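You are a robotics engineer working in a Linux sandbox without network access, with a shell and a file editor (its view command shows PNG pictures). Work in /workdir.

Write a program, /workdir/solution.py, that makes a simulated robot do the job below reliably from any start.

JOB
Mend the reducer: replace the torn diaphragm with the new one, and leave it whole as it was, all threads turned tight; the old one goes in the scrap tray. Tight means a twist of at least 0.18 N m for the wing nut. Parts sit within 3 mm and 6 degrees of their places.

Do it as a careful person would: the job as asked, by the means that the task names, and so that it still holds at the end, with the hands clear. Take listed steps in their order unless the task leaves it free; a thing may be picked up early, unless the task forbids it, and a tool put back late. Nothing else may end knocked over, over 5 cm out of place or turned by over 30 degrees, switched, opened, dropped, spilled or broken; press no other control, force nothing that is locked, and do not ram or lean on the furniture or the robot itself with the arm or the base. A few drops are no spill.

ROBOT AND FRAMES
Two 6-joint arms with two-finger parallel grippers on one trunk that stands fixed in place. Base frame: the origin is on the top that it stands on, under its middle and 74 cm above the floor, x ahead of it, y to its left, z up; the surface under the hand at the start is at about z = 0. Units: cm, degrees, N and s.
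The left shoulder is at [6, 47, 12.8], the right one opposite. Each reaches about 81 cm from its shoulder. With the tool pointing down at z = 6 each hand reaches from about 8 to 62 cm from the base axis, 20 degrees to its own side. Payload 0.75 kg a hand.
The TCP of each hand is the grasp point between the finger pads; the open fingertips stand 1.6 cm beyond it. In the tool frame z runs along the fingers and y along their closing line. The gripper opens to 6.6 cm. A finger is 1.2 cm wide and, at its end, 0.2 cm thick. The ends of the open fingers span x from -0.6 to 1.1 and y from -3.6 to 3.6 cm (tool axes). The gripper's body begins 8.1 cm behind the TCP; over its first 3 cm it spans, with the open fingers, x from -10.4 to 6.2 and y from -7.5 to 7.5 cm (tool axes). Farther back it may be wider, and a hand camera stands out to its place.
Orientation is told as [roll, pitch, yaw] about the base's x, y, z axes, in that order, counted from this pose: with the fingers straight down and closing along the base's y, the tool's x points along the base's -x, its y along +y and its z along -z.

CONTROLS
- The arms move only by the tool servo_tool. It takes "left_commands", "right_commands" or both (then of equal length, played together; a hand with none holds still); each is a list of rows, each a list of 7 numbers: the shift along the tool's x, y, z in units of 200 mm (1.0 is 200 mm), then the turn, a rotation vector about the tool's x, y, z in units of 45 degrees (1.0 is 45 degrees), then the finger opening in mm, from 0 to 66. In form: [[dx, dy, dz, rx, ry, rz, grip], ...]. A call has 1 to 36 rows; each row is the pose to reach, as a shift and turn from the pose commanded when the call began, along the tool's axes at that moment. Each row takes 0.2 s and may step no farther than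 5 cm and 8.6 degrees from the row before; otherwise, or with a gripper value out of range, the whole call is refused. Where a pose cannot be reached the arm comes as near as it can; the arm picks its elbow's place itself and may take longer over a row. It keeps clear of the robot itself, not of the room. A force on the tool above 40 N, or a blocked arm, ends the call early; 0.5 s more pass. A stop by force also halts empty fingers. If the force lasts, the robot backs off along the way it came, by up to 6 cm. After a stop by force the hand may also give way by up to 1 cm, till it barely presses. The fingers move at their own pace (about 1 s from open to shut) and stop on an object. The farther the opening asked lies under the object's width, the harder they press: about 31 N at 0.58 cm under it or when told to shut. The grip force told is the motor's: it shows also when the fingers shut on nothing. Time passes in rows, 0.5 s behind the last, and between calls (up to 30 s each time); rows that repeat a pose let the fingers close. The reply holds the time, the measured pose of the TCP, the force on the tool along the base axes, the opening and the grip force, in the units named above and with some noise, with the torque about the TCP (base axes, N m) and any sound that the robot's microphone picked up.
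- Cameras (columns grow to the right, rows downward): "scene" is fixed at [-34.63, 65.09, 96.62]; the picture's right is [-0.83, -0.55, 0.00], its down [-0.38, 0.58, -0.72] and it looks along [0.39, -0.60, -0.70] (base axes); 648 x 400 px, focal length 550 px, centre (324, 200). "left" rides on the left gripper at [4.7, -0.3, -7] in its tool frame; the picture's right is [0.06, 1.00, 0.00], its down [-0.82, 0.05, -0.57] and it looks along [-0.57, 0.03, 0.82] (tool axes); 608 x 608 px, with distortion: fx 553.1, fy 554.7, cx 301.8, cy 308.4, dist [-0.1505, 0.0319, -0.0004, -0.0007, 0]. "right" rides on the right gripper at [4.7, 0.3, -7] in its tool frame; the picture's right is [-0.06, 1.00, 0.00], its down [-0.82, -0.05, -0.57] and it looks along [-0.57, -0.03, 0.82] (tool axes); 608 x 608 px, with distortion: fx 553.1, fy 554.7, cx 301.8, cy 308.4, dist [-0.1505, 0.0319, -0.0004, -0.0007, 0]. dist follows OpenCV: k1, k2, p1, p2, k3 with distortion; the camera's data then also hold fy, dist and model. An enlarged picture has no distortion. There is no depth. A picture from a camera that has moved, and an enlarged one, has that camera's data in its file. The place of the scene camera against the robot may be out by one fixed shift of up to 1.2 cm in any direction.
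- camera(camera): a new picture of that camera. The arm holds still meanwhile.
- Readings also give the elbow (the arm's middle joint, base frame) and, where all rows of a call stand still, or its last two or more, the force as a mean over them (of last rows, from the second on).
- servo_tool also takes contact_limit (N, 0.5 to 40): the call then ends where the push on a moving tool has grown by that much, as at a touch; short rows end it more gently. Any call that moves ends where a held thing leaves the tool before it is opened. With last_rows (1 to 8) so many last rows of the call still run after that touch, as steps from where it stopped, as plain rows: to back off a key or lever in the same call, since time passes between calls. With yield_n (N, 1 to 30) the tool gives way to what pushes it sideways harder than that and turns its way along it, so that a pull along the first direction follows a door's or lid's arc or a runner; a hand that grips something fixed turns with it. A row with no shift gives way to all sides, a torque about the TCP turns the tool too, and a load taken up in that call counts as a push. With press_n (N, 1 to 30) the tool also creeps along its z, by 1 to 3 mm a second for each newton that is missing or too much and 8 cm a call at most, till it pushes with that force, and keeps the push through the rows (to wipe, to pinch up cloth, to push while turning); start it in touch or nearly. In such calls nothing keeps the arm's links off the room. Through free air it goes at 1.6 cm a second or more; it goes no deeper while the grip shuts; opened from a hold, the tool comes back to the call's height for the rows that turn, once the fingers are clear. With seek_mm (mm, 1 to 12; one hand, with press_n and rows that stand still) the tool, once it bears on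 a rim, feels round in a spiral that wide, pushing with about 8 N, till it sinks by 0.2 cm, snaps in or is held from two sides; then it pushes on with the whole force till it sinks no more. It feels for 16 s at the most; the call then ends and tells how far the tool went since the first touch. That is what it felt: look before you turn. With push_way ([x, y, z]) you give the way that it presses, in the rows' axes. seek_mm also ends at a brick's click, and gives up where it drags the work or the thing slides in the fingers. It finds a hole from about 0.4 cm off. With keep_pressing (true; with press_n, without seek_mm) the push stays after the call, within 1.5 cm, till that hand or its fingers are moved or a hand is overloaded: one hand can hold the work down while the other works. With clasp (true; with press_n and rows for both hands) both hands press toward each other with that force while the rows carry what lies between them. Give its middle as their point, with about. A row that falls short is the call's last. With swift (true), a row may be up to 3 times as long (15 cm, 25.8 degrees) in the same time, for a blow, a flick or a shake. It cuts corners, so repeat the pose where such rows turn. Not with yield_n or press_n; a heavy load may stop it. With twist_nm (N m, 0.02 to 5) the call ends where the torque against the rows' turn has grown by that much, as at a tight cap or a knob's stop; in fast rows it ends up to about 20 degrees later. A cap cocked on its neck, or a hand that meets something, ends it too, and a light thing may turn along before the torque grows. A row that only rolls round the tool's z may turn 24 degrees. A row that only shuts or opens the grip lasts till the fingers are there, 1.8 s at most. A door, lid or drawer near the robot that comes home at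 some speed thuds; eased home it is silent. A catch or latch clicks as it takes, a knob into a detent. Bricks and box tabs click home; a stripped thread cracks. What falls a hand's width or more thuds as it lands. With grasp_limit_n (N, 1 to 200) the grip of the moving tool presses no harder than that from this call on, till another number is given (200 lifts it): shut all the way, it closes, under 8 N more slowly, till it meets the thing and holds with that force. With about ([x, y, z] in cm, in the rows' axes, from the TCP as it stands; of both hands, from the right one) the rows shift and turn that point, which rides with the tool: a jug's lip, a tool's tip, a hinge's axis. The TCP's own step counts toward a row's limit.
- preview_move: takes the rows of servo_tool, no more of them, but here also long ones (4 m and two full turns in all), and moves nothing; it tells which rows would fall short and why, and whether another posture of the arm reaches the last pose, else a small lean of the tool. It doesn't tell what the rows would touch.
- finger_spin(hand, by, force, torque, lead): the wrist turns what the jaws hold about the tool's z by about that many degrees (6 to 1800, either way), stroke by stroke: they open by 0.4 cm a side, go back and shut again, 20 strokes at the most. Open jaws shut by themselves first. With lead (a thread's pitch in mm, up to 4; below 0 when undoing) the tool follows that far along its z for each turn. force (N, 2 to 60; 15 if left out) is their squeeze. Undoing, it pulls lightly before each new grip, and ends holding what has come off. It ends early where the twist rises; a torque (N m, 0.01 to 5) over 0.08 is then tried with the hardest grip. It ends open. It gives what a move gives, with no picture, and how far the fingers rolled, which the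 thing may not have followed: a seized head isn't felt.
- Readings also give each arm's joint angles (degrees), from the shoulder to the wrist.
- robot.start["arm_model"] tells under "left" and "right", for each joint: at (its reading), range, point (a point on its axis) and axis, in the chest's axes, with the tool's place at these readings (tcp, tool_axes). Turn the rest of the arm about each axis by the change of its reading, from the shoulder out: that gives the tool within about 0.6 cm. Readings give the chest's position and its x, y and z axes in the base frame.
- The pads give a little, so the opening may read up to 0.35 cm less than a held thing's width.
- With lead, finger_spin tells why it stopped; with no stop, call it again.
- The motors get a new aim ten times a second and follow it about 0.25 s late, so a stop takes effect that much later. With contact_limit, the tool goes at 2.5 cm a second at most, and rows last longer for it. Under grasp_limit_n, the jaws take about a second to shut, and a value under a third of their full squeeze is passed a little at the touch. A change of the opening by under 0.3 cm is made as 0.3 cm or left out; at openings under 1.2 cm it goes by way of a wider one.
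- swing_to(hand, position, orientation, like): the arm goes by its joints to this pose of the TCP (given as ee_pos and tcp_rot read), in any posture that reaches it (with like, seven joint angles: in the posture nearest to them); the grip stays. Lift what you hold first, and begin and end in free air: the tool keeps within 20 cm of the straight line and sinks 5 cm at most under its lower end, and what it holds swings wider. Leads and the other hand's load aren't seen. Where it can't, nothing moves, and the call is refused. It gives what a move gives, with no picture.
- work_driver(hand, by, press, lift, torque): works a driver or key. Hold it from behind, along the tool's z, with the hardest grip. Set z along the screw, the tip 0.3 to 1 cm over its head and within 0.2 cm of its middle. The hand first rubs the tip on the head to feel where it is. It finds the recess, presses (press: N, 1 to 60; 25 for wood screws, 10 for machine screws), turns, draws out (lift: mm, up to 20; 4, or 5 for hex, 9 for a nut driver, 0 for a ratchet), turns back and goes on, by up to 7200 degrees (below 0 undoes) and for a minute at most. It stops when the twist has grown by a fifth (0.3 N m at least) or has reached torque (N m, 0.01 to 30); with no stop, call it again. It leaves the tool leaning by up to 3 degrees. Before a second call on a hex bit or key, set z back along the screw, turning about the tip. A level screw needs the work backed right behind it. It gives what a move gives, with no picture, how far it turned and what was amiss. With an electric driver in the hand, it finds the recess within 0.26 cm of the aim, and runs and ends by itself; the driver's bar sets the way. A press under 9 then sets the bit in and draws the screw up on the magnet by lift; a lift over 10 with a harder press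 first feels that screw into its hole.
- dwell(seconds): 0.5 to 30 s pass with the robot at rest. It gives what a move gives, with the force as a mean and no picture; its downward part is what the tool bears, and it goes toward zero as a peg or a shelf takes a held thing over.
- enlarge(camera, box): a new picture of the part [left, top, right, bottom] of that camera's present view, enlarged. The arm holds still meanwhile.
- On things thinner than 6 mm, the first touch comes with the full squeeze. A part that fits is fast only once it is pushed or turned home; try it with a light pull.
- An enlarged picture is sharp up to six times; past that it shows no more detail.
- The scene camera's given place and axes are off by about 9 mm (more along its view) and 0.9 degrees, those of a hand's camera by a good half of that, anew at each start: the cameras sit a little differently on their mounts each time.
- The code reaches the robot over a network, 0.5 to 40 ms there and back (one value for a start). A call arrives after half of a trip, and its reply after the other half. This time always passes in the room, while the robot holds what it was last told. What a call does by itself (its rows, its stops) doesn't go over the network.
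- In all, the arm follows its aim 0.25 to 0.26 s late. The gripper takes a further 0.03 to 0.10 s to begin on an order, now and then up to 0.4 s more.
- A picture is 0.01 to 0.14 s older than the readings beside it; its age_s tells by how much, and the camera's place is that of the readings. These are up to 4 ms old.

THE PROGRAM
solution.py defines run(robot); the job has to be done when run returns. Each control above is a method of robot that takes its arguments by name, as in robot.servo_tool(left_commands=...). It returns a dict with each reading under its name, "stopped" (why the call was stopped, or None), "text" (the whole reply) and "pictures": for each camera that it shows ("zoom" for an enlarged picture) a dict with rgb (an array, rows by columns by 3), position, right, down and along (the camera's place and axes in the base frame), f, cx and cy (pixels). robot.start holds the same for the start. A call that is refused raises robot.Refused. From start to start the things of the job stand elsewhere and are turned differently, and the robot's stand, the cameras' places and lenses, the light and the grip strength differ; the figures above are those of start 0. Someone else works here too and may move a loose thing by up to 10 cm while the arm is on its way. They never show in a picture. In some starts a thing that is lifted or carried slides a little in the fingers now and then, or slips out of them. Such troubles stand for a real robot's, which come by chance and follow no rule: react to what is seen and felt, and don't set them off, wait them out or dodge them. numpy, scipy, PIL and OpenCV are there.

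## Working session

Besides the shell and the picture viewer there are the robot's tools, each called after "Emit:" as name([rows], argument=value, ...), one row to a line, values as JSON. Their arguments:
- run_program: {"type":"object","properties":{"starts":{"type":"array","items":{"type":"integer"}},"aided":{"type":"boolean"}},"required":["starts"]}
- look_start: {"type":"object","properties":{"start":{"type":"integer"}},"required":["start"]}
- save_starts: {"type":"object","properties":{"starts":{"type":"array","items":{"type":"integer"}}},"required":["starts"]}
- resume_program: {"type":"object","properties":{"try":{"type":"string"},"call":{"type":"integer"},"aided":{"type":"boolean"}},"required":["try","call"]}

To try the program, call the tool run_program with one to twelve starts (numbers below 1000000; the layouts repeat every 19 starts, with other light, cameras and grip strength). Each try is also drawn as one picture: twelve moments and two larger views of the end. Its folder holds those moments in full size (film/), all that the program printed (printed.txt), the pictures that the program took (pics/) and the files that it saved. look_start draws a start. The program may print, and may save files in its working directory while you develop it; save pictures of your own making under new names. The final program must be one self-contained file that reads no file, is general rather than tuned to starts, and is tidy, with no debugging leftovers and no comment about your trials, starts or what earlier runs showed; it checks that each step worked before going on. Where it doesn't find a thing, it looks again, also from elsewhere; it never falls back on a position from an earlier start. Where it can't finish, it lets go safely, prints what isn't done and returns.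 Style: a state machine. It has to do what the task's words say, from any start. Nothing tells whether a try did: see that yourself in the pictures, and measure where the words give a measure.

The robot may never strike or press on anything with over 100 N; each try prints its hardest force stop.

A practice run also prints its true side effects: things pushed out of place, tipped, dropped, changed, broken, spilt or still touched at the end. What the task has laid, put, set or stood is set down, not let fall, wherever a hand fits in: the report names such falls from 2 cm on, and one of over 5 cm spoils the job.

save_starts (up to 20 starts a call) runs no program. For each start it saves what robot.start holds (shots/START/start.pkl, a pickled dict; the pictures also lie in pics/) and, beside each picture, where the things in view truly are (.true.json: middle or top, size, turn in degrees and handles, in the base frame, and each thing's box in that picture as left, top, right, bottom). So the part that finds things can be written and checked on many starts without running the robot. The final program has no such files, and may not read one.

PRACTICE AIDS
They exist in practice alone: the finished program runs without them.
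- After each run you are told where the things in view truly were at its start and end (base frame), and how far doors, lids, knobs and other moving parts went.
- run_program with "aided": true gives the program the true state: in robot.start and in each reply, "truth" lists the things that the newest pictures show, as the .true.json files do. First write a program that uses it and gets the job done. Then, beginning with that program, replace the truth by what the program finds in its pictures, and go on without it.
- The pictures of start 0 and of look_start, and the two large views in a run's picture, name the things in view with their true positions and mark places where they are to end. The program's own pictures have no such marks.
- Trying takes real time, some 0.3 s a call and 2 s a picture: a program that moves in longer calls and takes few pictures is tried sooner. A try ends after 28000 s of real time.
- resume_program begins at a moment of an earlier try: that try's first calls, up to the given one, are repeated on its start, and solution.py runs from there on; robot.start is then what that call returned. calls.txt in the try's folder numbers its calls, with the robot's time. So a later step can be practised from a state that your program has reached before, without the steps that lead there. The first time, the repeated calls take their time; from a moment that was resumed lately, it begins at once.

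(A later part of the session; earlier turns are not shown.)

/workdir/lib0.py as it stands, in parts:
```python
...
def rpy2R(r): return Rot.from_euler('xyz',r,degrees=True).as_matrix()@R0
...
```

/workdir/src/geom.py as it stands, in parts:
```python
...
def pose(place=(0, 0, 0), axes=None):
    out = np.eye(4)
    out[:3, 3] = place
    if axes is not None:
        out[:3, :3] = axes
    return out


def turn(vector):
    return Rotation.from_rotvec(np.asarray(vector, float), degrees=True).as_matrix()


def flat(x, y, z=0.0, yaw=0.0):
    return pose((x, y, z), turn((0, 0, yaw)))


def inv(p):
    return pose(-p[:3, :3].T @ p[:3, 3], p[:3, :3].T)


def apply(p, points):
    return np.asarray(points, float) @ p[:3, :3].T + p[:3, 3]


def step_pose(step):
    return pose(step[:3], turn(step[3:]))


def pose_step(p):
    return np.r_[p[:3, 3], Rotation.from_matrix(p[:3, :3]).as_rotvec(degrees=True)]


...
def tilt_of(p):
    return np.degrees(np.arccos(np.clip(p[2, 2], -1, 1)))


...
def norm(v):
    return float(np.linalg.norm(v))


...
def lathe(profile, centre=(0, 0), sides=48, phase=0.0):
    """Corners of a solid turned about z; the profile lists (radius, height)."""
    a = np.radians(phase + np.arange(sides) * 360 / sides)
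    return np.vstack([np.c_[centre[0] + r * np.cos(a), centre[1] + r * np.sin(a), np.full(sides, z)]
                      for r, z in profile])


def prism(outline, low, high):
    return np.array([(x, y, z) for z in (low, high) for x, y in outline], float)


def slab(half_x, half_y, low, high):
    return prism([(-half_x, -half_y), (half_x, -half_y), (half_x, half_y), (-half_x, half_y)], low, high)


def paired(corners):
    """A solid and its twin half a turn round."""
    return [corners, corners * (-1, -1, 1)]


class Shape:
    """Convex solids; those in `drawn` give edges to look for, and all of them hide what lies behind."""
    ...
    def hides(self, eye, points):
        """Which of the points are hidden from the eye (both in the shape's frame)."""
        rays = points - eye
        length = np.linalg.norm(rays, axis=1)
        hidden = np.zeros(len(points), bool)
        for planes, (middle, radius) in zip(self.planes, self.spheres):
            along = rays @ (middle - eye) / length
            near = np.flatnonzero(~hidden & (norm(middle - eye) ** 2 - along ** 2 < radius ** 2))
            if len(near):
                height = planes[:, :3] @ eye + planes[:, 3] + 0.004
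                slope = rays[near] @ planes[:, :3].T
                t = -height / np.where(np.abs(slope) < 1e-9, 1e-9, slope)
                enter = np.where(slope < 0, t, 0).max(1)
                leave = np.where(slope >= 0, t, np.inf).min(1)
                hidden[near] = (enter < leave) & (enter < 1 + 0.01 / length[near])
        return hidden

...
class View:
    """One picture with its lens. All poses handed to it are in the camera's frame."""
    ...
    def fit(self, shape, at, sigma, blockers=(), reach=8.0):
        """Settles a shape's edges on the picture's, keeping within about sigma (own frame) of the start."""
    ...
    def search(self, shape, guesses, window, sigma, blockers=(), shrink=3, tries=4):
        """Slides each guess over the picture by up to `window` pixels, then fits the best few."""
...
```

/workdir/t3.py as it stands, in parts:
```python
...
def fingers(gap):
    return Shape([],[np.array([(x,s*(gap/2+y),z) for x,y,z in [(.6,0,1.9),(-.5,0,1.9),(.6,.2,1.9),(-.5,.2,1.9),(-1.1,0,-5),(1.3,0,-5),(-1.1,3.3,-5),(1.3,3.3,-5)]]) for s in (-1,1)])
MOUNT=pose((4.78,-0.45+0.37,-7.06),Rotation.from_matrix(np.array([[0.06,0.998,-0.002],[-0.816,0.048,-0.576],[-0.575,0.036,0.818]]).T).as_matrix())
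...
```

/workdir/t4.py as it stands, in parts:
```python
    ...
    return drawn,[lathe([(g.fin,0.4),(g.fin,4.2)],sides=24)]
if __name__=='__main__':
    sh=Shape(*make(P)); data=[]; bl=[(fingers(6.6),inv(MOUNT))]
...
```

View /workdir/tmp/m.png

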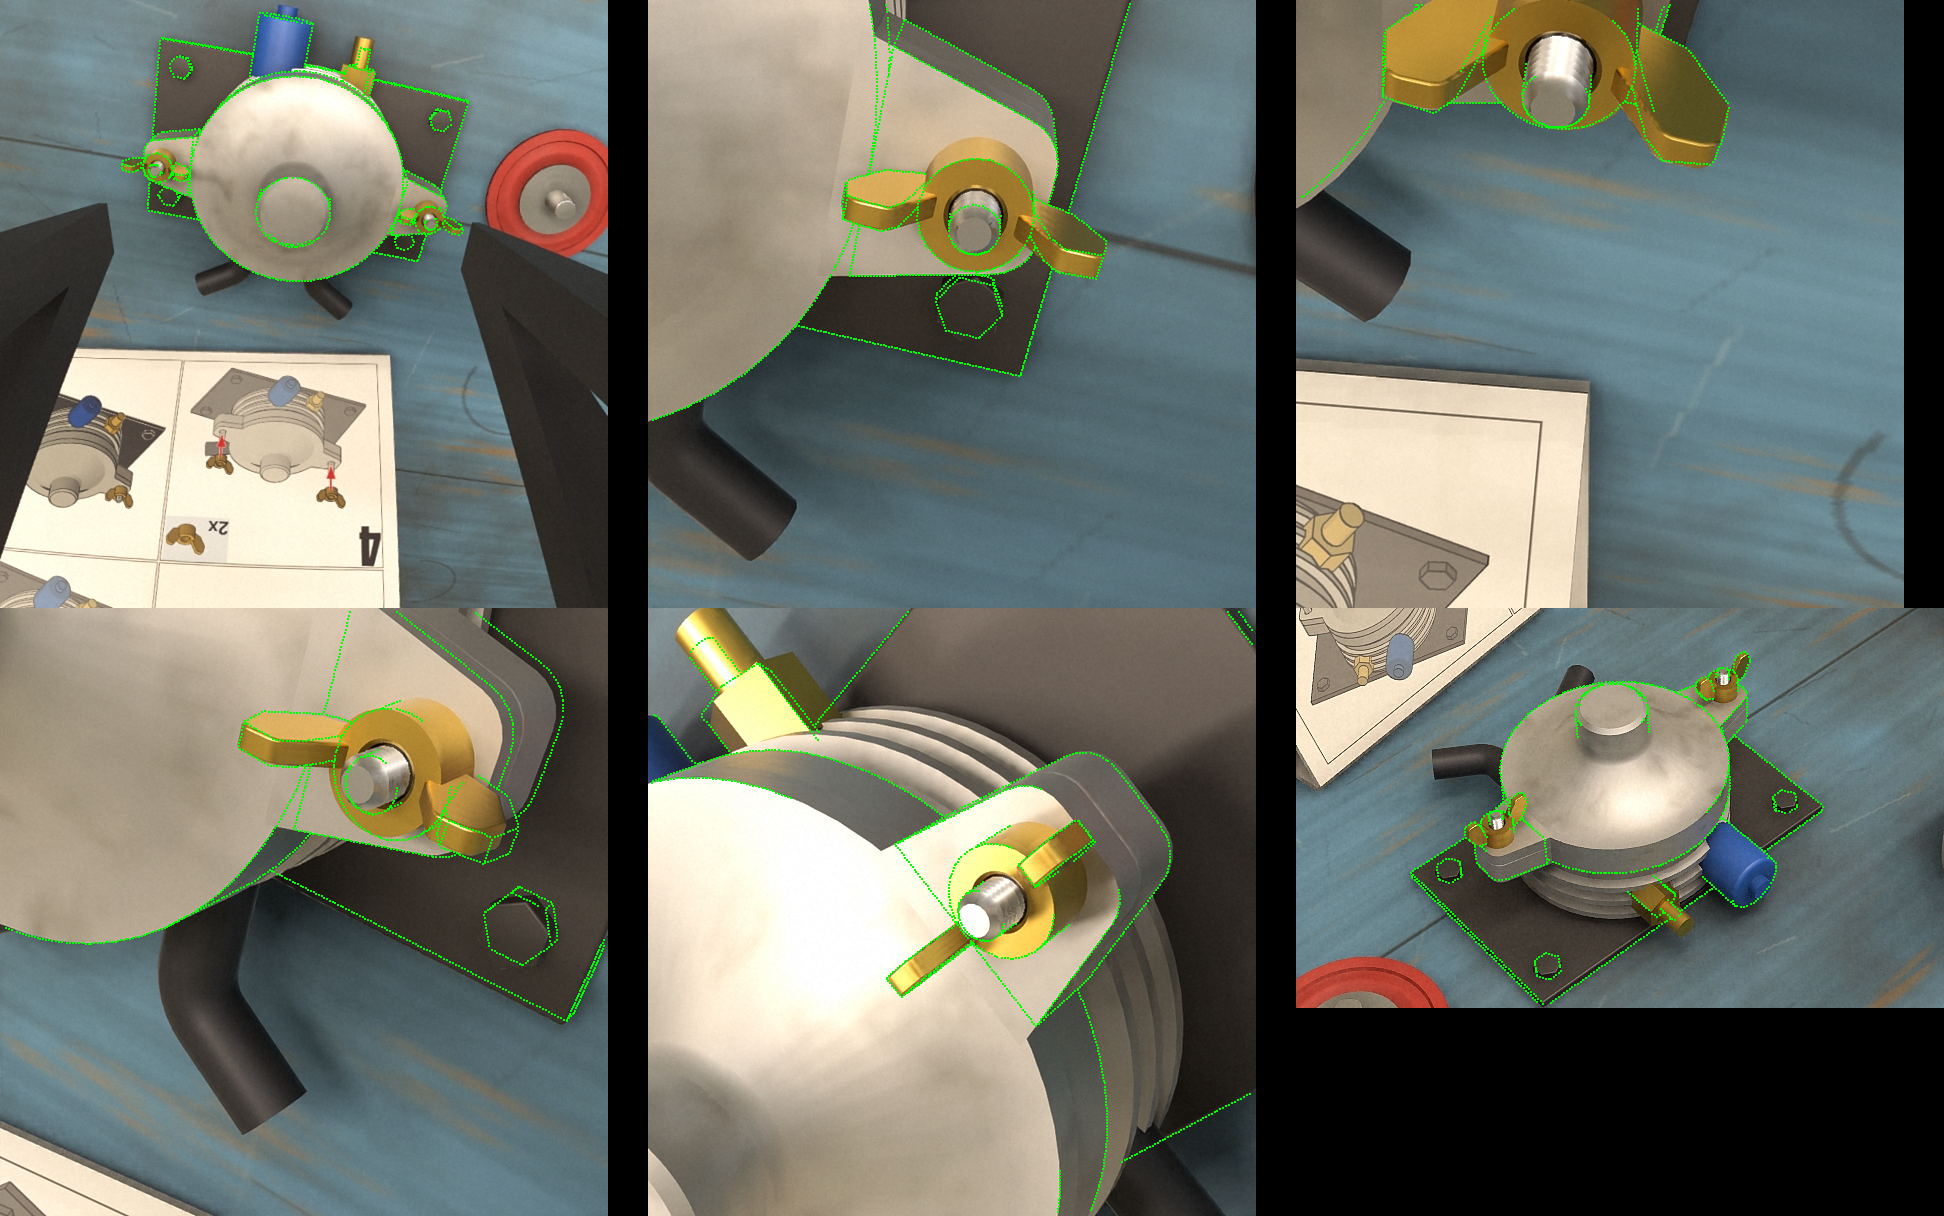

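```bash
cd /workdir; python3 - <<'EOF'
s=open('src/geom.py').read()
s=s.replace("(enter < 1 + 0.01 / length[near])","(enter < 1)")
open('src/geom.py','w').write(s)
EOF
cat > src/models.py <<'EOF'
from geom import *

# ---------------------------------------------------------------- the parts (own frames: origin under the middle, z up)

STUD_Y, STUD_TOP, SEAT_Z, LUG_TOP = 6.6, 7.1, 5.0, 5.6


def lying(profile, y, z, sides, phase=0.0):
    """A turned solid whose axis points along -x."""
    c = lathe(profile, sides=sides, phase=phase)
    return np.c_[-c[:, 2], c[:, 0] + y, c[:, 1] + z]


def lugs(low, high):
    a = np.radians(np.linspace(16, 90, 5))
    side = [(1.72, 4.55)] + list(zip(0.43 + 0.6 * np.cos(a), 6.9 + 0.6 * np.sin(a)))
    return paired(prism(side + [(-x, y) for x, y in side], low, high))


def base_solids():
    bolts = [lathe([(0.61, 0.3), (0.61, 0.74)], (x, y), 6, 30) for x in (-3.7, 3.7) for y in (-7.2, 7.2)]
    return [slab(4.99, 8.48, 0, 0.37), *bolts, lying([(1.34, 4), (1.34, 7.0), (1.15, 7.2)], -2.0, 1.9, 20)]


def stud_solids():
    return paired(lathe([(0.3, 4.9), (0.3, STUD_TOP - 0.15), (0.19, STUD_TOP)], (0, STUD_Y), 14))


def knob_solid(lift):
    return lathe([(1.6, 2.0 + lift), (1.6, 4.0 + lift), (1.4, 4.2 + lift)], sides=36)


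def dome_solid(low, lift):
    return lathe([(5.2, low), (5.2, 0.6 + lift), (4.0, 1.5 + lift), (1.6, 2.3 + lift)], sides=64)


def nut_solids():
    wing = [(0.5, 0.12), (1.19, 0.4), (1.58, 1.09), (1.51, 1.6), (1.06, 1.69), (0.5, 0.89)]
    return [lathe([(0.7, 0.01), (0.7, 0.9)], sides=24),
            *paired(np.array([(x, y, z) for y, z in wing for x in (-0.145, 0.145)]))]


BODY_FILL = [lathe([(4.9, 0.4), (4.9, 3.9)], sides=24), lying([(0.8, 4), (0.8, 5.7), (0.45, 7.2)], 2.1, 2.4, 8)]
CLOSED = Shape(base_solids() + stud_solids() + [dome_solid(4.0, SEAT_Z), knob_solid(SEAT_Z), *lugs(4.0, LUG_TOP)],
               BODY_FILL)
NUT = Shape(nut_solids())
EOF
cat > t5.py <<'EOF'
from dev import *
from models import *
from t3 import fingers, MOUNT
from lib0 import rpy2R
st=pickle.load(open('shots/12/start.pkl','rb')); M=st['arm_model']['left']
def fk(q):
    T=np.eye(4)
    for j in (0,1,3,4,5,6):
        R=turn(np.array(M['axis'][j])/norm(M['axis'][j])*(q[j]-M['at'][j])); p=np.array(M['point'][j]); T=T@pose(p-R@p,R)
    return pose((0,0,12.8))@T@pose(M['tcp'],Rotation.from_matrix(np.array(M['tool_axes']).T).as_matrix())
bl=[(fingers(6.6),inv(MOUNT))]; D=[]
for run,names in (('004',['v0','v1','v2','v3','v4','v5','v6','v7','v9','v10','v11']),('005',[f'v{k}' for k in range(9)])):
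    L=pickle.load(open(f'runs/{run}_start12/log.pkl','rb'))
    for n in names:
        v=View(L[n]['pictures']['left']); r=L[n]['read']
        f=v.search(CLOSED,[inv(v.told)@flat(14.5,14,dz,y) for y in range(-12,13,3) for dz in (-1,0,1)],120,[2,2,2,5,5,8],bl)
        f=v.fit(CLOSED,f.at,[2,2,2,5,5,8],bl+[(NUT,f.at@flat(0,s*6.6,5.6)) for s in (-1,1)],3)
        read=pose(r['left_ee_pos'],rpy2R(r['left_tcp_rot'])); q=np.array(r['left_joint angles'])
        true=flat(14.5,14)@inv(f.at)@inv(MOUNT)
        e=np.r_[true[:3,3]-read[:3,3],Rotation.from_matrix(true[:3,:3]@read[:3,:3].T).as_rotvec(degrees=True)]
        print(run,n,round(f.score,2),q,'fkerr',pose_step(inv(read)@fk(q)).round(2),'err',e.round(2))
        D.append((q,read,flat(14.5,14)@inv(f.at)))
pickle.dump(D,open('tmp/kin.pkl','wb'))
J=[0,1,3,4,5,6]
def res(x,D):
    out=[]
    for q,read,cam in D:
        dq=np.zeros(7); dq[J]=x[:6]
        T=fk(q+dq)@inv(fk(q))@read@MOUNT@step_pose(x[6:12])
        T=T@inv(MOUNT); C=cam@inv(MOUNT)
        out.append(np.r_[C[:3,3]-T[:3,3],Rotation.from_matrix(C[:3,:3]@T[:3,:3].T).as_rotvec(degrees=True)])
    return np.array(out)
D2=[d for d in D if tilt_of(d[1])>170]
s=least_squares(lambda x:np.r_[(res(x,D2)/[.1,.1,.1,.3,.3,.3]).ravel(),x/np.r_[[3]*6,[.4]*3,[.5]*3]],np.zeros(12))
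np.set_printoptions(suppress=True,linewidth=200)
print(s.x.round(2)); print(res(s.x,D).round(2))
EOF
python3 t5.py
```

```text
004 v0 0.68 [80.4 -4.8  0.  94.  -0.2 91.7 80.5] fkerr [ 0.02  0.01  0.02 -0.12  0.1  -0.05] err [-1.77 -0.63  0.42 -3.11  3.61  7.34]
004 v1 0.67 [ 75.7  -2.8   0.  102.1  -0.3  80.5  75.9] fkerr [ 0.   -0.02  0.02  0.03  0.02 -0.  ] err [-1.61 -0.68  0.46 -3.51  3.52  7.89]
004 v2 0.7 [ 75.7  -2.6   0.  102.3  -0.5  80.2 165.5] fkerr [ 0.03  0.01 -0.01  0.01  0.03 -0.07] err [-1.29 -0.91  0.46 -4.    3.    8.09]
004 v3 0.69 [ 75.7  -2.6   0.  102.5  -0.6  80.2 -14.1] fkerr [-0.02  0.01  0.   -0.05 -0.01 -0.05] err [-1.39 -0.39  0.42 -3.07  2.95  8.05]
004 v4 0.67 [ 75.8  -2.6   0.  102.6  -0.6  80.1 -93.9] fkerr [-0.01 -0.01 -0.03  0.04  0.04  0.05] err [-1.09 -0.53  0.44 -3.44  2.5   8.04]
004 v5 0.68 [ 72.3 -10.7   0.  121.8  -0.5  70.  -18.2] fkerr [-0.02  0.03 -0.03  0.   -0.06 -0.08] err [-1.34 -0.46  0.44 -3.01  2.39  8.71]
004 v6 0.72 [ 72.2 -11.    0.  122.2  -0.5  69.9  72.5] fkerr [-0.03  0.04  0.01  0.01 -0.06 -0.07] err [-1.57 -0.76  0.43 -3.55  2.83  8.71]
004 v7 0.7 [ 72.3 -11.    0.  122.2  -0.6  69.7 162.2] fkerr [0.01 0.   0.01 0.06 0.03 0.06] err [-1.25 -0.99  0.45 -4.01  2.4   8.67]
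004 v9 0.46 [ 67.8   1.9   0.  105.4  -0.3  73.2  68. ] fkerr [-0.02 -0.    0.03 -0.07 -0.03  0.04] err [-1.32 -1.09  0.35 -1.59  2.62  9.01]
004 v10 0.66 [ 60.8 -32.4   0.  140.2  18.6  47.7  51.1] fkerr [-0.02  0.    0.03 -0.03  0.   -0.01] err [-0.88 -0.5   1.02 -3.94  5.28  7.99]
004 v11 0.75 [ 72.1  -9.8   0.  126.7  -0.3  63.3  72.2] fkerr [ 0.02  0.    0.01 -0.07 -0.04  0.09] err [-1.51 -0.78  0.45 -3.47  2.76  8.97]
005 v0 0.67 [ 69.7 -11.5   0.  123.4  -0.2  67.8  69.9] fkerr [ 0.01  0.01 -0.    0.02 -0.03  0.02] err [-1.52 -0.79  0.47 -3.74  2.92  8.71]
005 v1 0.67 [ 70.1 -11.4   0.  123.5  -0.6  67.7 115.2] fkerr [ 0.03 -0.   -0.04  0.12  0.04 -0.03] err [-1.41 -0.95  0.45 -4.03  2.75  8.77]
005 v2 0.71 [ 70.  -11.4   0.  123.6  -0.6  67.5 160.1] fkerr [ 0.   -0.01 -0.03  0.03  0.05 -0.02] err [-1.21 -1.    0.46 -4.13  2.48  8.76]
005 v3 0.7 [ 70.1 -11.2   0.  123.7  -0.6  67.7  20.6] fkerr [ 0.03  0.02  0.01 -0.09  0.04 -0.02] err [-1.46 -0.55  0.43 -3.32  2.62  8.72]
005 v4 0.7 [ 70.1 -11.2   0.  123.7  -0.5  67.7 -19.5] fkerr [ 0.02 -0.01 -0.01  0.03  0.1   0.04] err [-1.3  -0.46  0.45 -3.04  2.42  8.73]
005 v5 0.67 [ 70.  -11.2   0.  123.7  -0.5  67.6 -99.7] fkerr [ 0.01  0.04 -0.03 -0.12  0.1   0.04] err [-0.98 -0.66  0.47 -3.2   1.86  8.58]
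005 v6 0.31 [ 85.4 -11.9   0.  130.7 -28.7  62.6  98.9] fkerr [ 0.01  0.01 -0.   -0.08 -0.04 -0.  ] err [ 0.03 -1.01 -0.76 -1.67  0.2  -8.38]
005 v7 0.65 [ 56.3 -29.3   0.  146.4  24.8  40.7  40.4] fkerr [-0.02 -0.03 -0.04  0.07 -0.03 -0.  ] err [-0.58 -0.43  1.04 -3.6   4.61  8.83]
005 v8 0.69 [ 46.2 -10.8   0.  131.3  30.6  70.3 -27.1] fkerr [ 0.02  0.01 -0.02  0.02  0.04 -0.04] err [-0.3  -0.62  0.77 -0.29  2.17  9.22]
[ 0.57 -1.07  1.3   3.55 -2.9   7.72 -0.04  0.11 -0.55  0.44  0.22 -0.1 ]
[[ -0.04   0.01  -0.05  -0.17  -0.02  -0.04]
 [  0.06   0.06  -0.05  -0.29   0.06  -0.1 ]
 [  0.06   0.04  -0.04  -0.22  -0.04   0.06]
 [  0.07   0.02  -0.05  -0.21   0.06   0.03]
 [  0.06   0.04  -0.03  -0.15   0.01  -0.  ]
 [ -0.04  -0.01   0.05  -0.08   0.03   0.02]
 [ -0.06   0.02   0.03  -0.22  -0.04   0.01]
 [ -0.07  -0.01   0.05  -0.15  -0.11  -0.04]
 [  0.21  -0.17  -0.19   1.96   0.03   0.49]
 [ -0.02  -0.02   0.25  -0.31  -0.7   -0.02]
 [ -0.07  -0.04   0.01  -0.15  -0.08  -0.05]
 [ -0.06   0.02   0.04  -0.29   0.01  -0.03]
 [ -0.06   0.03   0.03  -0.21  -0.05   0.03]
 [ -0.07   0.02   0.04  -0.12  -0.01   0.  ]
 [ -0.05   0.02   0.03  -0.18  -0.    -0.04]
 [ -0.05   0.01   0.06   0.     0.11  -0.05]
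 [ -0.03  -0.02   0.08   0.3   -0.04  -0.22]
 [  1.9   -0.73  -0.51   3.75  -4.45 -15.6 ]
 [  0.01  -0.01   0.28  -0.21  -0.71   0.08]
 [  0.09   0.08   0.12  -0.83  -0.36   0.06]]
```

```bash
cd /workdir; cat > src/chain.py <<'EOF'
from geom import *

# ---------------------------------------------------------------- the arm's kinematics

DOWN = np.diag([-1.0, 1.0, -1.0])
JOINTS = [0, 1, 3, 4, 5, 6]


def told_pose(reply, side):
    angles = reply[side + "_tcp_rot"]
    return pose(reply[side + "_ee_pos"], Rotation.from_euler("xyz", angles, degrees=True).as_matrix() @ DOWN)


def gap_between(goal, now):
    """Shift and turn, along the base's axes, that lead from one pose to the other."""
    return np.r_[goal[:3, 3] - now[:3, 3], Rotation.from_matrix(goal[:3, :3] @ now[:3, :3].T).as_rotvec(degrees=True)]


class Chain:
    def __init__(self, start, side):
        model = start["arm_model"][side]
        self.at = np.array(model["at"], float)[JOINTS]
        self.range = np.array(model["range"], float)[JOINTS]
        self.points = np.array(model["point"], float)[JOINTS] + start["chest position"]
        axes = np.array(model["axis"], float)[JOINTS]
        self.axes = axes / np.linalg.norm(axes, axis=1)[:, None]
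        self.tool = pose(np.add(model["tcp"], start["chest position"]),
                         Rotation.from_matrix(np.array(model["tool_axes"], float).T).as_matrix())

    def frames(self, q):
        """The tool's pose, and each joint's axis and a point on it."""
        spins = Rotation.from_rotvec(self.axes * (q - self.at)[:, None], degrees=True).as_matrix()
        total, axes, points = np.eye(4), [], []
        for spin, axis, point in zip(spins, self.axes, self.points):
            axes.append(total[:3, :3] @ axis)
            points.append(apply(total, point))
            total = total @ pose(point - spin @ point, spin)
        return total @ self.tool, np.array(axes), np.array(points)

    def forward(self, q):
        return self.frames(q)[0]

    def slopes(self, q):
        tool, axes, points = self.frames(q)
        return tool, np.vstack([np.radians(np.cross(axes, tool[:3, 3] - points)).T, axes.T])

    def inverse(self, goal, q):
        q = np.array(q, float)
        for _ in range(40):
            tool, slopes = self.slopes(q)
            change = np.linalg.solve(slopes.T @ slopes + 1e-5 * np.eye(6), slopes.T @ gap_between(goal, tool))
            q += change * min(1.0, 15.0 / max(norm(change), 1e-9))
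            if norm(change) < 1e-4:
                break
        return q

    def read(self, reply, side):
        """Joint angles from a reply; the finer pose reading makes up for their rounding."""
        q = np.array(reply[side + "_joint angles"], float)[JOINTS]
        tool, slopes = self.slopes(q)
        weight = 1 / np.array([0.01, 0.01, 0.01, 0.04, 0.04, 0.04])
        a = slopes * weight[:, None]
        return q + np.linalg.solve(a.T @ a + np.eye(6) / 0.04 ** 2,
                                   a.T @ (gap_between(told_pose(reply, side), tool) * weight))
EOF
cat > build.py <<'EOF'
import sys,re
def build(parts,extra=None):
    out=[]
    for p in parts:
        s=open(f'/workdir/src/{p}.py').read()
        s=re.sub(r'(?m)^from (geom|models|chain|arm|world|job) import \*\n','',s)
        out.append(s.strip('\n'))
    if extra: out.append(open(extra).read())
    open('/workdir/solution.py','w').write('\n\n\n'.join(out).rstrip('\n')+'\n')
if __name__=='__main__':
    build(sys.argv[1].split(','),sys.argv[2] if len(sys.argv)>2 else None)
EOF
cat > e1.py <<'EOF'
import pickle
def run(robot):
    np.set_printoptions(suppress=True,linewidth=200,precision=2)
    side='left'; ch=Chain(robot.start,side); S={'cmd':told_pose(robot.start,side)}; log=[]
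    def send(poses,tag=''):
        rows=[]
        for T in poses:
            s=pose_step(inv(S['cmd'])@T); rows.append([*map(float,s[:3]/20),*map(float,s[3:]/45),66.])
        r=robot.servo_tool(left_commands=rows); S['cmd']=poses[-1]
        q=ch.read(r,side); qc=ch.inverse(poses[-1],q); log.append((tag,qc,q,r)); return q,qc,r
    def line(T,n):
        s=pose_step(inv(S['cmd'])@T); return send([S['cmd']@step_pose(s*k/n) for k in range(1,n+1)])
    line(pose((16,30,26),DOWN),6)
    T0=pose((14.5,7.4,14),DOWN)
    q,qc,r=line(T0,12)
    r=robot.swing_to(hand='left',position=[14.5,7.4,14],orientation=[0,0,0]); print(r['text'])
    q0=ch.inverse(T0,q)
    for j in range(6):
        for a in [2,1.6,1.2,.8,.4,0,-.4,-.8,-1.2,-.8,-.4,0,.4,.8,1.2,0]:
            d=np.zeros(6); d[j]=a
            q,qc,r=send([ch.forward(q0+d)],f'j{j}')
            tau=ch.slopes(q)[1].T@np.r_[np.array(r['left_contact_force'])*0.573,r['left_wrist_torque']]
            print(j,a,r['time'],(q-q0),tau)
    for k in range(5):
        r=robot.dwell(seconds=2); print(ch.read(r,side)-q0)
    pickle.dump(log,open('log.pkl','wb'))
EOF
python3 build.py geom,chain e1.py
```

```text
(no output)
```

Emit:
run_program(starts=[12])

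```text
start 12: the program ran to its end; ended at 86 s after 104 calls; force stops 0; side effects: none; picture: runs/006_start12/film.png
truly, at the start (base frame, cm): new diaphragm middle [13.7, 29.5, 1.1], turned 57.0 degrees; reducer cover middle [14.5, 14.0, 7.1], turned -90.0 degrees; wing nut middle [14.5, 20.6, 6.5], turned -90.0 degrees; wing nut middle [14.5, 7.4, 6.5], turned -90.0 degrees; scrap top [14.5, -17.0, 0.4], turned -90.0 degrees; scrap tray middle [14.5, -17.0, 1.4], turned -90.0 degrees; leaflet middle [40.1, 3.9, 13.3], turned -79.0 degrees
truly, at the end (base frame, cm): new diaphragm middle [13.7, 29.5, 1.1], turned 57.0 degrees; reducer cover middle [14.5, 14.0, 7.1], turned -90.0 degrees; wing nut middle [14.5, 20.6, 6.5], turned -90.0 degrees; wing nut middle [14.5, 7.4, 6.5], turned -90.0 degrees; scrap top [14.5, -17.0, 0.4], turned -90.0 degrees; leaflet middle [40.1, 3.9, 13.3], turned -79.0 degrees; scrap tray middle [14.5, -17.0, 1.4], turned -90.0 degrees
1.07  0.53  0.08 -0.07 -0.06] [ 0.05 -0.1  -1.06  0.02 -0.53 -0.01]
4 -0.4 55.3 [-0.03  1.06  0.52  0.07 -0.1  -0.05] [0.07 0.6  1.13 0.06 0.56 0.05]
4 -0.8 56.0 [-0.03  1.07  0.49  0.07 -0.11 -0.06] [-0.13  1.33  2.57 -0.04  1.25  0.01]
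4 -1.2 56.7 [-0.01  1.04  0.49  0.07 -0.9  -0.04] [0.12 0.66 1.01 0.09 0.56 0.02]
4 -0.8 57.4 [-0.03  1.03  0.5   0.09 -0.99 -0.06] [ 0.31  0.12 -0.65  0.17 -0.4   0.02]
4 -0.4 58.1 [-0.05  1.05  0.48 -0.04 -0.77 -0.05] [-0.33  0.16 -0.75 -0.14 -0.72  0.01]
4 0 58.8 [-0.03  1.05  0.48 -0.06 -0.21 -0.04] [ 0.23  0.57  0.62  0.06  0.03 -0.02]
4 0.4 59.5 [-0.03  1.04  0.46 -0.05  0.2  -0.04] [-0.16  0.24  0.52 -0.13  0.12 -0.01]
4 0.8 60.2 [-0.06  1.03  0.49 -0.05  0.31 -0.05] [-0.12 -0.31 -1.9  -0.08 -1.26  0.01]
4 1.2 60.9 [-0.04  1.04  0.5  -0.05  0.81 -0.05] [-0.26 -0.19 -0.69 -0.11 -0.55  0.04]
4 0 61.6 [-0.06  1.04  0.49 -0.01 -0.12 -0.06] [ 0.15 -0.28 -1.36  0.08 -0.7   0.02]
5 2 62.3 [-0.05  1.03  0.49  0.09 -0.16  1.58] [-0.07 -0.18 -0.61 -0.16 -0.32 -0.07]
5 1.6 63.0 [-0.04  1.01  0.49  0.17 -0.14  1.63] [-0.04  0.16  0.31 -0.04  0.14  0.02]
5 1.2 63.7 [-0.05  1.02  0.49  0.05  0.04  1.44] [-0.27  1.01  1.85 -0.04  0.65  0.03]
5 0.8 64.4 [-0.04  1.04  0.44  0.1   0.08  0.94] [-0.04 -0.01  0.22 -0.01  0.16  0.05]
5 0.4 65.1 [-0.05  0.99  0.49  0.07 -0.23  0.64] [-0.23 -0.81 -2.21 -0.03 -1.01  0.05]
5 0 65.9 [-0.04  0.98  0.48 -0.05 -0.09  0.26] [0.08 0.36 0.53 0.05 0.09 0.03]
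5 -0.4 66.6 [-0.05  0.97  0.49  0.09 -0.11 -0.47] [ 0.05  0.19  0.23 -0.01  0.06  0.  ]
5 -0.8 67.3 [-0.07  0.98  0.45  0.15 -0.07 -0.73] [ 0.07  0.33  0.24 -0.05 -0.03  0.01]
5 -1.2 68.1 [-0.07  0.99  0.44  0.19 -0.07 -1.04] [-0.04  0.28  0.3  -0.08  0.07  0.01]
5 -0.8 68.8 [-0.08  0.99  0.43  0.19 -0.06 -1.04] [-0.06  0.5   0.39 -0.06  0.    0.  ]
5 -0.4 69.5 [-0.07  0.99  0.45  0.08  0.12 -0.62] [ 0.06  0.58  1.44  0.05  0.55 -0.03]
5 0 70.2 [-0.07  0.99  0.44  0.16  0.13 -0.58] [ 0.21  0.46  0.52  0.    0.15 -0.06]
5 0.4 70.9 [-0.07  1.01  0.41  0.17 -0.13  0.16] [ 0.4  -0.06 -1.64  0.2  -0.97 -0.01]
5 0.8 71.6 [-0.06  1.01  0.4  -0.    0.    0.64] [-0.17  0.27  0.39 -0.04 -0.03 -0.03]
5 1.2 72.3 [-0.06  1.    0.41  0.08 -0.03  0.68] [ 0.11  0.14  0.1  -0.09 -0.02 -0.07]
5 0 73.0 [-0.08  0.95  0.4  -0.01  0.2   0.38] [-0.22  0.65  1.52 -0.04  0.6   0.04]
[-0.08  0.97  0.32  0.07  0.24  0.12]
[-0.08  0.95  0.31  0.08  0.21  0.12]
[-0.1   0.97  0.22  0.07  0.23  0.11]
[-0.11  0.97  0.2   0.08  0.24  0.06]
[-0.11  0.95  0.19  0.09  0.21  0.05]
```

```bash
cd /workdir; cat runs/006_start12/printed.txt | sed 's/  */ /g'
```

```text
time: 5.3
left_ee_pos: [14.54, 7.73, 13.53]
left_tcp_rot: [1.0, -0.1, 0.0]
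left_contact_force: [-1.6, 7.0, -1.9]
left_wrist_torque: [0.04, -0.03, -0.04]
left_finger_gap: 6.6
left_finger_force: 0.1
left_joint angles: [77.9, 10.9, 0.0, 93.9, -0.3, 76.2, 77.9]
left_elbow: [8.4, 35.8, 41.12]
right_ee_pos: [39.55, -46.95, 20.44]
right_tcp_rot: [0.1, 0.7, 0.1]
right_contact_force: [0.1, -0.1, -1.2]
right_wrist_torque: [-0.01, -0.16, 0.01]
right_finger_gap: 6.6
right_finger_force: 0.1
right_joint angles: [0.0, -3.8, 0.0, 99.1, 0.1, 85.5, -0.2]
right_elbow: [9.9, -47.01, 43.12]
chest position: [0.03, 0.0, 12.78]
chest axes: [[1.0, 0.0, 0.0], [0.0, 1.0, 0.0], [0.0, 0.0, 1.0]]
0 2 6.0 [ 1.62 0.24 0.63 0.1 0.08 -0.13] [0.16 0.13 1.52 0.05 1.12 0.01]
0 1.6 6.7 [ 1.71 0.25 0.6 -0.07 0.06 -0.16] [ 0.07 -0.48 1.19 0.09 1.25 -0. ]
0 1.2 7.4 [ 1.31 0.35 0.55 -0.13 0.08 -0.16] [-0.02 0.53 2.59 -0.01 1.48 0.02]
0 0.8 8.1 [ 0.94 0.36 0.53 -0.11 0.12 -0.14] [-0.07 0.68 2.17 -0.11 1.06 -0.05]
0 0.4 8.8 [ 0.71 0.37 0.5 -0.21 0. -0.15] [0.31 0.09 0.26 0.22 0.31 0.02]
0 0 9.5 [ 0.22 0.38 0.46 -0.22 0.1 -0.14] [ 0.15 0.32 2.09 0.02 1.16 -0.03]
0 -0.4 10.2 [-0.21 0.39 0.43 -0.21 0.13 -0.11] [0.27 0.61 2.53 0.08 1.34 0. ]
0 -0.8 10.9 [-0.59 0.45 0.39 -0.22 0.18 -0.04] [0.34 0.72 2.39 0.13 1.17 0.02]
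0 -1.2 11.8 [-1.24 0.47 0.32 0.16 0.13 -0.22] [ 0.41 -0.27 0.23 0.28 0.45 0.05]
0 -0.8 12.4 [-1.06 0.43 0.4 0.05 0.01 -0.07] [-0.35 -0.45 -0.53 -0.12 0.01 -0.02]
0 -0.4 13.2 [-0.74 0.43 0.39 0.06 0.01 -0.05] [-0.19 0.28 1.36 -0.13 0.68 0. ]
0 0 13.8 [-0.28 0.46 0.39 0.05 0.03 -0.02] [-0.38 0.47 1.87 -0.18 0.94 0.01]
0 0.4 14.6 [ 0.13 0.48 0.35 0.04 0.07 -0.07] [-0.05 0.53 1.78 -0.05 0.83 0.02]
0 0.8 15.2 [ 0.48 0.47 0.37 0.03 0.08 -0.04] [0.21 0.37 1.6 0.04 0.82 0. ]
0 1.2 15.9 [ 0.93 0.47 0.36 0.04 0.08 -0.07] [-0.03 0.13 1.49 -0.08 0.84 -0.01]
0 0 16.7 [ 0.11 0.48 0.31 0.03 0.12 -0.08] [ 0.5 0.31 1.63 0.15 0.83 -0.04]
1 2 17.4 [ 0.02 2.15 0.27 0.04 0.01 -0.13] [ 0.13 -0.6 0.69 0.02 0.79 0.02]
1 1.6 18.1 [ 0. 2.22 0.27 0.06 0.17 -0.14] [-0.15 0.51 1.93 -0.11 0.95 0.02]
1 1.2 18.8 [ 0.02 2.24 0.25 -0.03 0.17 -0.12] [ 0.42 0.01 -0.22 0.12 -0.08 -0.01]
1 0.8 19.5 [-0.01 2.22 0.27 0.06 0.07 -0.15] [ 0.14 -0.26 -1.02 0.15 -0.53 -0. ]
1 0.4 20.2 [-0.01 2.22 0.27 0.06 0.07 -0.15] [ 0.19 0.62 -1.59 0.1 -1.31 -0.01]
1 0 20.9 [-0.01 2.18 0.28 0.03 -0.02 -0.14] [-0.12 0.85 -0.49 -0.04 -0.93 0.02]
1 -0.4 21.6 [-0.04 1.98 0.31 0.06 0.19 -0.16] [ 0.15 1.13 0.18 0.06 -0.57 -0.02]
1 -0.8 22.3 [-0.03 1.26 0.29 0.05 0.1 -0.15] [ 0.44 0.3 -1.76 0.17 -1.3 0.01]
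1 -1.2 23.0 [ 0. 0.86 0.29 -0.15 0.02 -0.16] [ 0.24 0.65 -1.9 0.18 -1.55 0.01]
1 -0.8 23.7 [-0.01 0.86 0.27 0.06 -0. -0.14] [ 0.52 0.11 -1.89 0.23 -1.28 0.02]
1 -0.4 24.4 [-0.02 0.85 0.27 0.07 -0.09 -0.15] [-0.03 -0.06 -1.02 0.04 -0.53 -0.02]
1 0 25.1 [-0.01 0.83 0.29 -0.04 -0.09 -0.18] [ 0.22 0.17 0.01 0.11 -0.14 -0.03]
1 0.4 25.8 [-0.01 0.85 0.28 -0.05 -0.06 -0.18] [ 0.35 -0.14 0.32 0.15 0.2 0.01]
1 0.8 26.5 [-0.03 1.14 0.29 -0.04 0.21 -0.14] [-0.21 0.36 2.01 -0.08 1.13 -0.02]
1 1.2 27.2 [-0.03 1.34 0.28 -0.04 -0.02 -0.14] [ 0.06 -0.97 -0.65 0.01 0.2 -0.05]
1 0 27.9 [-0.01 1.36 0.28 -0.04 -0.04 -0.13] [ 0.19 0.53 0.58 0.01 0.01 -0.02]
2 2 28.6 [-0.01 1.27 1.87 -0.04 -0.07 -0.14] [ 0.06 -0.51 -2.37 0.09 -1.27 0.03]
2 1.6 29.3 [-0.03 1.29 1.88 -0.02 0.09 -0.15] [0.02 0.67 0.82 0.08 0.09 0.02]
2 1.2 30.0 [-0.02 1.3 1.52 -0.05 0.32 -0.14] [0.08 1.3 2.45 0.09 0.9 0.01]
2 0.8 30.7 [ 0. 1.29 1.39 0.17 0.3 -0.16] [0.44 1.46 2.58 0.18 1.04 0.02]
2 0.4 31.4 [-0.01 1.28 1.14 0.05 0.23 -0.15] [0.33 1.39 2.35 0.13 1.03 0. ]
2 0 32.1 [ 0.01 1.29 0.61 0.07 0.22 -0.13] [-0.05 1.32 2.46 -0.05 1.13 0. ]
2 -0.4 32.8 [-0.03 1.27 0.54 0.09 0.04 -0.21] [ 0. 1.28 1.78 -0. 0.73 -0.01]
2 -0.8 33.5 [-0.04 1.31 0.08 0.09 0.01 -0.21] [0.02 1.81 2.63 0.03 0.88 0.01]
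2 -1.2 34.2 [-0.03 1.29 -0.26 0.08 0.02 -0.21] [ 0.32 1.2 2.12 0.14 0.9 -0.01]
2 -0.8 34.9 [-0.04 1.28 -0.31 0.09 -0.02 -0.21] [0.75 1.12 1.44 0.43 0.35 0.03]
2 -0.4 35.6 [-0.02 1.26 -0.18 0.06 -0.27 -0.2 ] [-0.15 -0.79 -2.5 -0.04 -1.38 -0. ]
2 0 36.3 [-0.02 1.29 0.1 -0.05 -0.14 -0.23] [ 0.11 -0.57 -2.67 0.13 -1.5 0.02]
2 0.4 37.0 [-0.01 1.22 0.62 -0.13 -0.2 -0.22] [-0.62 -0.37 -2.59 -0.25 -1.56 0.03]
2 0.8 37.7 [-0.02 1.2 0.77 -0.15 -0. -0.17] [-0.28 -0.15 -1.06 -0.23 -0.79 -0.05]
2 1.2 38.4 [-0.03 1.2 1.29 -0.14 0.01 -0.23] [ 0.49 -0.56 -2.6 0.22 -1.41 -0. ]
2 0 39.1 [-0.04 1.19 1. -0.05 -0.03 -0.24] [-0.11 1.5 2.1 -0.02 0.69 -0.01]
3 2 39.8 [-0. 1.2 0.84 1.93 0. -0.14] [ 0.45 1.85 2.68 0.11 1.01 -0.01]
3 1.6 40.5 [-0.05 1.2 0.8 1.68 -0.12 -0.13] [-0.06 0.38 0.05 0.02 -0.05 0.01]
3 1.2 41.2 [-0.06 1.2 0.78 1.68 -0.12 -0.14] [-0.2 1.03 0.98 -0.06 0.25 0.01]
3 0.8 41.9 [-0.04 1.21 0.72 0.99 -0.1 -0.04] [-0.11 0.82 0.49 -0.05 -0.09 -0.03]
3 0.4 42.6 [-0.04 1.19 0.71 0.37 -0.1 -0.05] [-0.06 0.88 0.81 -0.02 0.12 -0.04]
3 0 43.3 [-0.04 1.17 0.69 0.38 -0.13 -0.05] [0.01 1.34 1.37 0.06 0.2 0.01]
3 -0.4 44.0 [-0.06 1.18 0.58 -0.06 0.17 -0.05] [-0. 1.25 2.22 0.03 0.75 0.02]
3 -0.8 44.7 [-0.04 1.16 0.57 -0.72 0.12 0.04] [-0.09 0.55 0.25 -0.01 0.01 -0.01]
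3 -1.2 45.4 [-0.05 1.16 0.55 -0.73 0.12 0.04] [0.29 0.41 0.11 0.22 0.03 0.03]
3 -0.8 46.1 [-0.07 1.13 0.56 -0.7 0.1 0.08] [-0.35 0.11 -0.08 -0.11 0.01 -0. ]
3 -0.4 46.8 [-0.05 1.12 0.56 -0.55 -0.08 0.12] [-0.09 0.12 -0.61 -0.09 -0.3 -0. ]
3 0 47.5 [-0.05 1.16 0.54 -0.04 -0.01 0.1 ] [ 0.19 0.19 -0.18 0.02 -0.14 0. ]
3 0.4 48.2 [-0.04 1.11 0.61 0. -0.14 0.1 ] [-0.49 0.2 -0.77 -0.33 -0.49 -0.04]
3 0.8 48.9 [-0.03 1.09 0.61 0.54 -0.18 0.08] [-0.18 0.02 -1.31 -0.11 -0.8 0.02]
3 1.2 49.6 [-0.03 1.09 0.61 1.05 -0.19 0.06] [ 0.11 -0.25 -1.51 0.02 -0.8 0.01]
3 0 50.4 [-0.04 1.07 0.62 -0.04 -0.17 -0.04] [ 0.31 0.44 -0.44 0.18 -0.51 0.01]
4 2 51.0 [-0.03 1.1 0.58 0.06 1.49 -0.01] [-0.09 -0.04 -0.39 -0.11 -0.42 0.02]
4 1.6 51.8 [-0.05 1.07 0.6 0.08 1.5 -0.02] [ 0.13 0.19 -0.92 0.09 -0.6 -0. ]
4 1.2 52.5 [-0.03 1.09 0.57 0.06 1.49 -0.01] [0.05 0.44 1.1 0.08 0.62 0.04]
4 0.8 53.2 [-0.05 1.07 0.59 0.11 0.7 -0.02] [ 0.12 -0.06 -0.82 0.06 -0.38 0.01]
4 0.4 53.9 [-0.02 1.09 0.53 0.06 0.68 -0. ] [ 0.11 0.45 0.54 0.12 0.32 -0. ]
4 0 54.6 [-0.04 1.07 0.53 0.08 -0.07 -0.06] [ 0.05 -0.1 -1.06 0.02 -0.53 -0.01]
4 -0.4 55.3 [-0.03 1.06 0.52 0.07 -0.1 -0.05] [0.07 0.6 1.13 0.06 0.56 0.05]
4 -0.8 56.0 [-0.03 1.07 0.49 0.07 -0.11 -0.06] [-0.13 1.33 2.57 -0.04 1.25 0.01]
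4 -1.2 56.7 [-0.01 1.04 0.49 0.07 -0.9 -0.04] [0.12 0.66 1.01 0.09 0.56 0.02]
4 -0.8 57.4 [-0.03 1.03 0.5 0.09 -0.99 -0.06] [ 0.31 0.12 -0.65 0.17 -0.4 0.02]
4 -0.4 58.1 [-0.05 1.05 0.48 -0.04 -0.77 -0.05] [-0.33 0.16 -0.75 -0.14 -0.72 0.01]
4 0 58.8 [-0.03 1.05 0.48 -0.06 -0.21 -0.04] [ 0.23 0.57 0.62 0.06 0.03 -0.02]
4 0.4 59.5 [-0.03 1.04 0.46 -0.05 0.2 -0.04] [-0.16 0.24 0.52 -0.13 0.12 -0.01]
4 0.8 60.2 [-0.06 1.03 0.49 -0.05 0.31 -0.05] [-0.12 -0.31 -1.9 -0.08 -1.26 0.01]
4 1.2 60.9 [-0.04 1.04 0.5 -0.05 0.81 -0.05] [-0.26 -0.19 -0.69 -0.11 -0.55 0.04]
4 0 61.6 [-0.06 1.04 0.49 -0.01 -0.12 -0.06] [ 0.15 -0.28 -1.36 0.08 -0.7 0.02]
5 2 62.3 [-0.05 1.03 0.49 0.09 -0.16 1.58] [-0.07 -0.18 -0.61 -0.16 -0.32 -0.07]
5 1.6 63.0 [-0.04 1.01 0.49 0.17 -0.14 1.63] [-0.04 0.16 0.31 -0.04 0.14 0.02]
5 1.2 63.7 [-0.05 1.02 0.49 0.05 0.04 1.44] [-0.27 1.01 1.85 -0.04 0.65 0.03]
5 0.8 64.4 [-0.04 1.04 0.44 0.1 0.08 0.94] [-0.04 -0.01 0.22 -0.01 0.16 0.05]
5 0.4 65.1 [-0.05 0.99 0.49 0.07 -0.23 0.64] [-0.23 -0.81 -2.21 -0.03 -1.01 0.05]
5 0 65.9 [-0.04 0.98 0.48 -0.05 -0.09 0.26] [0.08 0.36 0.53 0.05 0.09 0.03]
5 -0.4 66.6 [-0.05 0.97 0.49 0.09 -0.11 -0.47] [ 0.05 0.19 0.23 -0.01 0.06 0. ]
5 -0.8 67.3 [-0.07 0.98 0.45 0.15 -0.07 -0.73] [ 0.07 0.33 0.24 -0.05 -0.03 0.01]
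5 -1.2 68.1 [-0.07 0.99 0.44 0.19 -0.07 -1.04] [-0.04 0.28 0.3 -0.08 0.07 0.01]
5 -0.8 68.8 [-0.08 0.99 0.43 0.19 -0.06 -1.04] [-0.06 0.5 0.39 -0.06 0. 0. ]
5 -0.4 69.5 [-0.07 0.99 0.45 0.08 0.12 -0.62] [ 0.06 0.58 1.44 0.05 0.55 -0.03]
5 0 70.2 [-0.07 0.99 0.44 0.16 0.13 -0.58] [ 0.21 0.46 0.52 0. 0.15 -0.06]
5 0.4 70.9 [-0.07 1.01 0.41 0.17 -0.13 0.16] [ 0.4 -0.06 -1.64 0.2 -0.97 -0.01]
5 0.8 71.6 [-0.06 1.01 0.4 -0. 0. 0.64] [-0.17 0.27 0.39 -0.04 -0.03 -0.03]
5 1.2 72.3 [-0.06 1. 0.41 0.08 -0.03 0.68] [ 0.11 0.14 0.1 -0.09 -0.02 -0.07]
5 0 73.0 [-0.08 0.95 0.4 -0.01 0.2 0.38] [-0.22 0.65 1.52 -0.04 0.6 0.04]
[-0.08 0.97 0.32 0.07 0.24 0.12]
[-0.08 0.95 0.31 0.08 0.21 0.12]
[-0.1 0.97 0.22 0.07 0.23 0.11]
[-0.11 0.97 0.2 0.08 0.24 0.06]
[-0.11 0.95 0.19 0.09 0.21 0.05]
```

```bash
cd /workdir; cat > src/arm.py <<'EOF'
from chain import *

BAND = np.array([0.2, 0.8, 0.42, 0.25, 0.3, 0.2])
SAG = np.array([0.0, -0.9, -0.3, 0.0, 0.0, 0.0])


class Arm:
    """One arm. Its poses are true ones: the readings, put right by what the hand camera has seen."""

    def __init__(self, robot, side):
        self.robot, self.side, self.chain = robot, side, Chain(robot.start, side)
        self.offsets, self.shift = np.zeros(6), np.zeros(3)
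        self.lead = np.zeros(6)
        self.grip = 66.0
        self.note(robot.start)

    def note(self, reply):
        self.reply, self.q = reply, self.chain.read(reply, self.side)
        self.gap = reply[self.side + "_finger_gap"]
        self.force = np.array(reply.get(self.side + "_mean force", reply[self.side + "_contact_force"]), float)

    @property
    def tool(self):
        return pose(self.shift) @ self.chain.forward(self.q + self.offsets)

    def joints_for(self, goal, near):
        return self.chain.inverse(pose(-self.shift) @ goal, near + self.offsets) - self.offsets

    def play(self, path, hold=0, **options):
        """Runs joint targets as rows, leading each joint through its friction band."""
        back = inv(self.chain.forward(self.q + self.lead + SAG))
        rows, before, lead = [], self.q, self.lead.copy()
        for q in path:
            moving = np.abs(q - before) > 0.02
            lead[moving] = (np.sign(q - before) * BAND)[moving]
            step = pose_step(back @ self.chain.forward(q + lead + SAG))
            rows.append([*(step[:3] / 20).tolist(), *(step[3:] / 45).tolist(), float(self.grip)])
            before = q
        start = self.q
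        reply = self.robot.servo_tool(**{self.side + "_commands": rows + rows[-1:] * hold}, **options)
        self.note(reply)
        slid = (self.q - start) * np.sign(lead) > 0.06
        self.lead = np.where(slid & moving, lead, np.clip(path[-1] + lead - self.q, -BAND, BAND))
        return reply

    def move(self, goal, pace=3.0, hold=0, **options):
        """A straight move at `pace` cm a row."""
        start = self.tool
        way = gap_between(goal, start)
        count = max(1, int(np.ceil(max(norm(way[:3]) / pace, norm(way[3:]) / 6.5))))
        path, q = [], self.q
        for part in np.arange(1, count + 1) / count:
            q = self.joints_for(pose(start[:3, 3] + part * way[:3], turn(part * way[3:]) @ start[:3, :3]), q)
            path.append(q)
        return self.play(path, hold, **options)

    def nudge(self, way, close, **options):
        """A small shift by the three big joints alone; a joint whose share is slight stays put."""
        slopes = self.chain.slopes(self.q + self.offsets)[1][:3, :3] / np.array(close)[:, None]
        wanted, best = way / close, None
        for used in ([0], [1], [2], [0, 1], [0, 2], [1, 2], [0, 1, 2]):
            change = np.zeros(6)
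            change[used] = np.linalg.lstsq(slopes[:, used], wanted, rcond=None)[0]
            cost = norm(slopes @ change[:3] - wanted) ** 2 + 0.25 * len(used)
            if best is None or cost < best[0]:
                best = cost, change
        return self.play([self.q + best[1]], 1, **options)

    def settle(self, goal, close=(0.04, 0.04, 0.1), tries=8):
        for k in range(tries):
            way = gap_between(goal, self.tool)
            if norm(way[3:]) > (1.0 if k < 3 else 2.0) or norm(way[:3]) > 0.7:
                self.move(goal, hold=1)
            elif norm(way[:3] / close) > 1:
                self.nudge(way[:3], close)
            else:
                return k
        return tries
EOF
cat > e1.py <<'EOF'
def run(robot):
    np.set_printoptions(suppress=True,linewidth=200,precision=2)
    a=Arm(robot,'left'); rng=np.random.default_rng(1)
    a.move(pose((16,30,26),DOWN))
    old=a.play
    def play(*x,**k):
        r=old(*x,**k); e=gap_between(G[0],a.tool); print(' [%.2f %.2f %.2f|%.1f]'%(*e[:3],norm(e[3:])),end=''); return r
    a.play=play; G=[0]
    for c in ((14.5,5,15),(20,28,12),(22,-3,14)):
        p=np.array(c,float)
        for k in range(5):
            G[0]=pose(p,DOWN); print('\n',p,end=''); a.settle(G[0])
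            p=p+(rng.normal(size=3)*0.2 if k%2 else (0,0,-1.0))
        robot.dwell(seconds=2); a.nudge(np.zeros(3),(1,1,1))
EOF
python3 build.py geom,chain,arm e1.py
```

```text
(no output)
```

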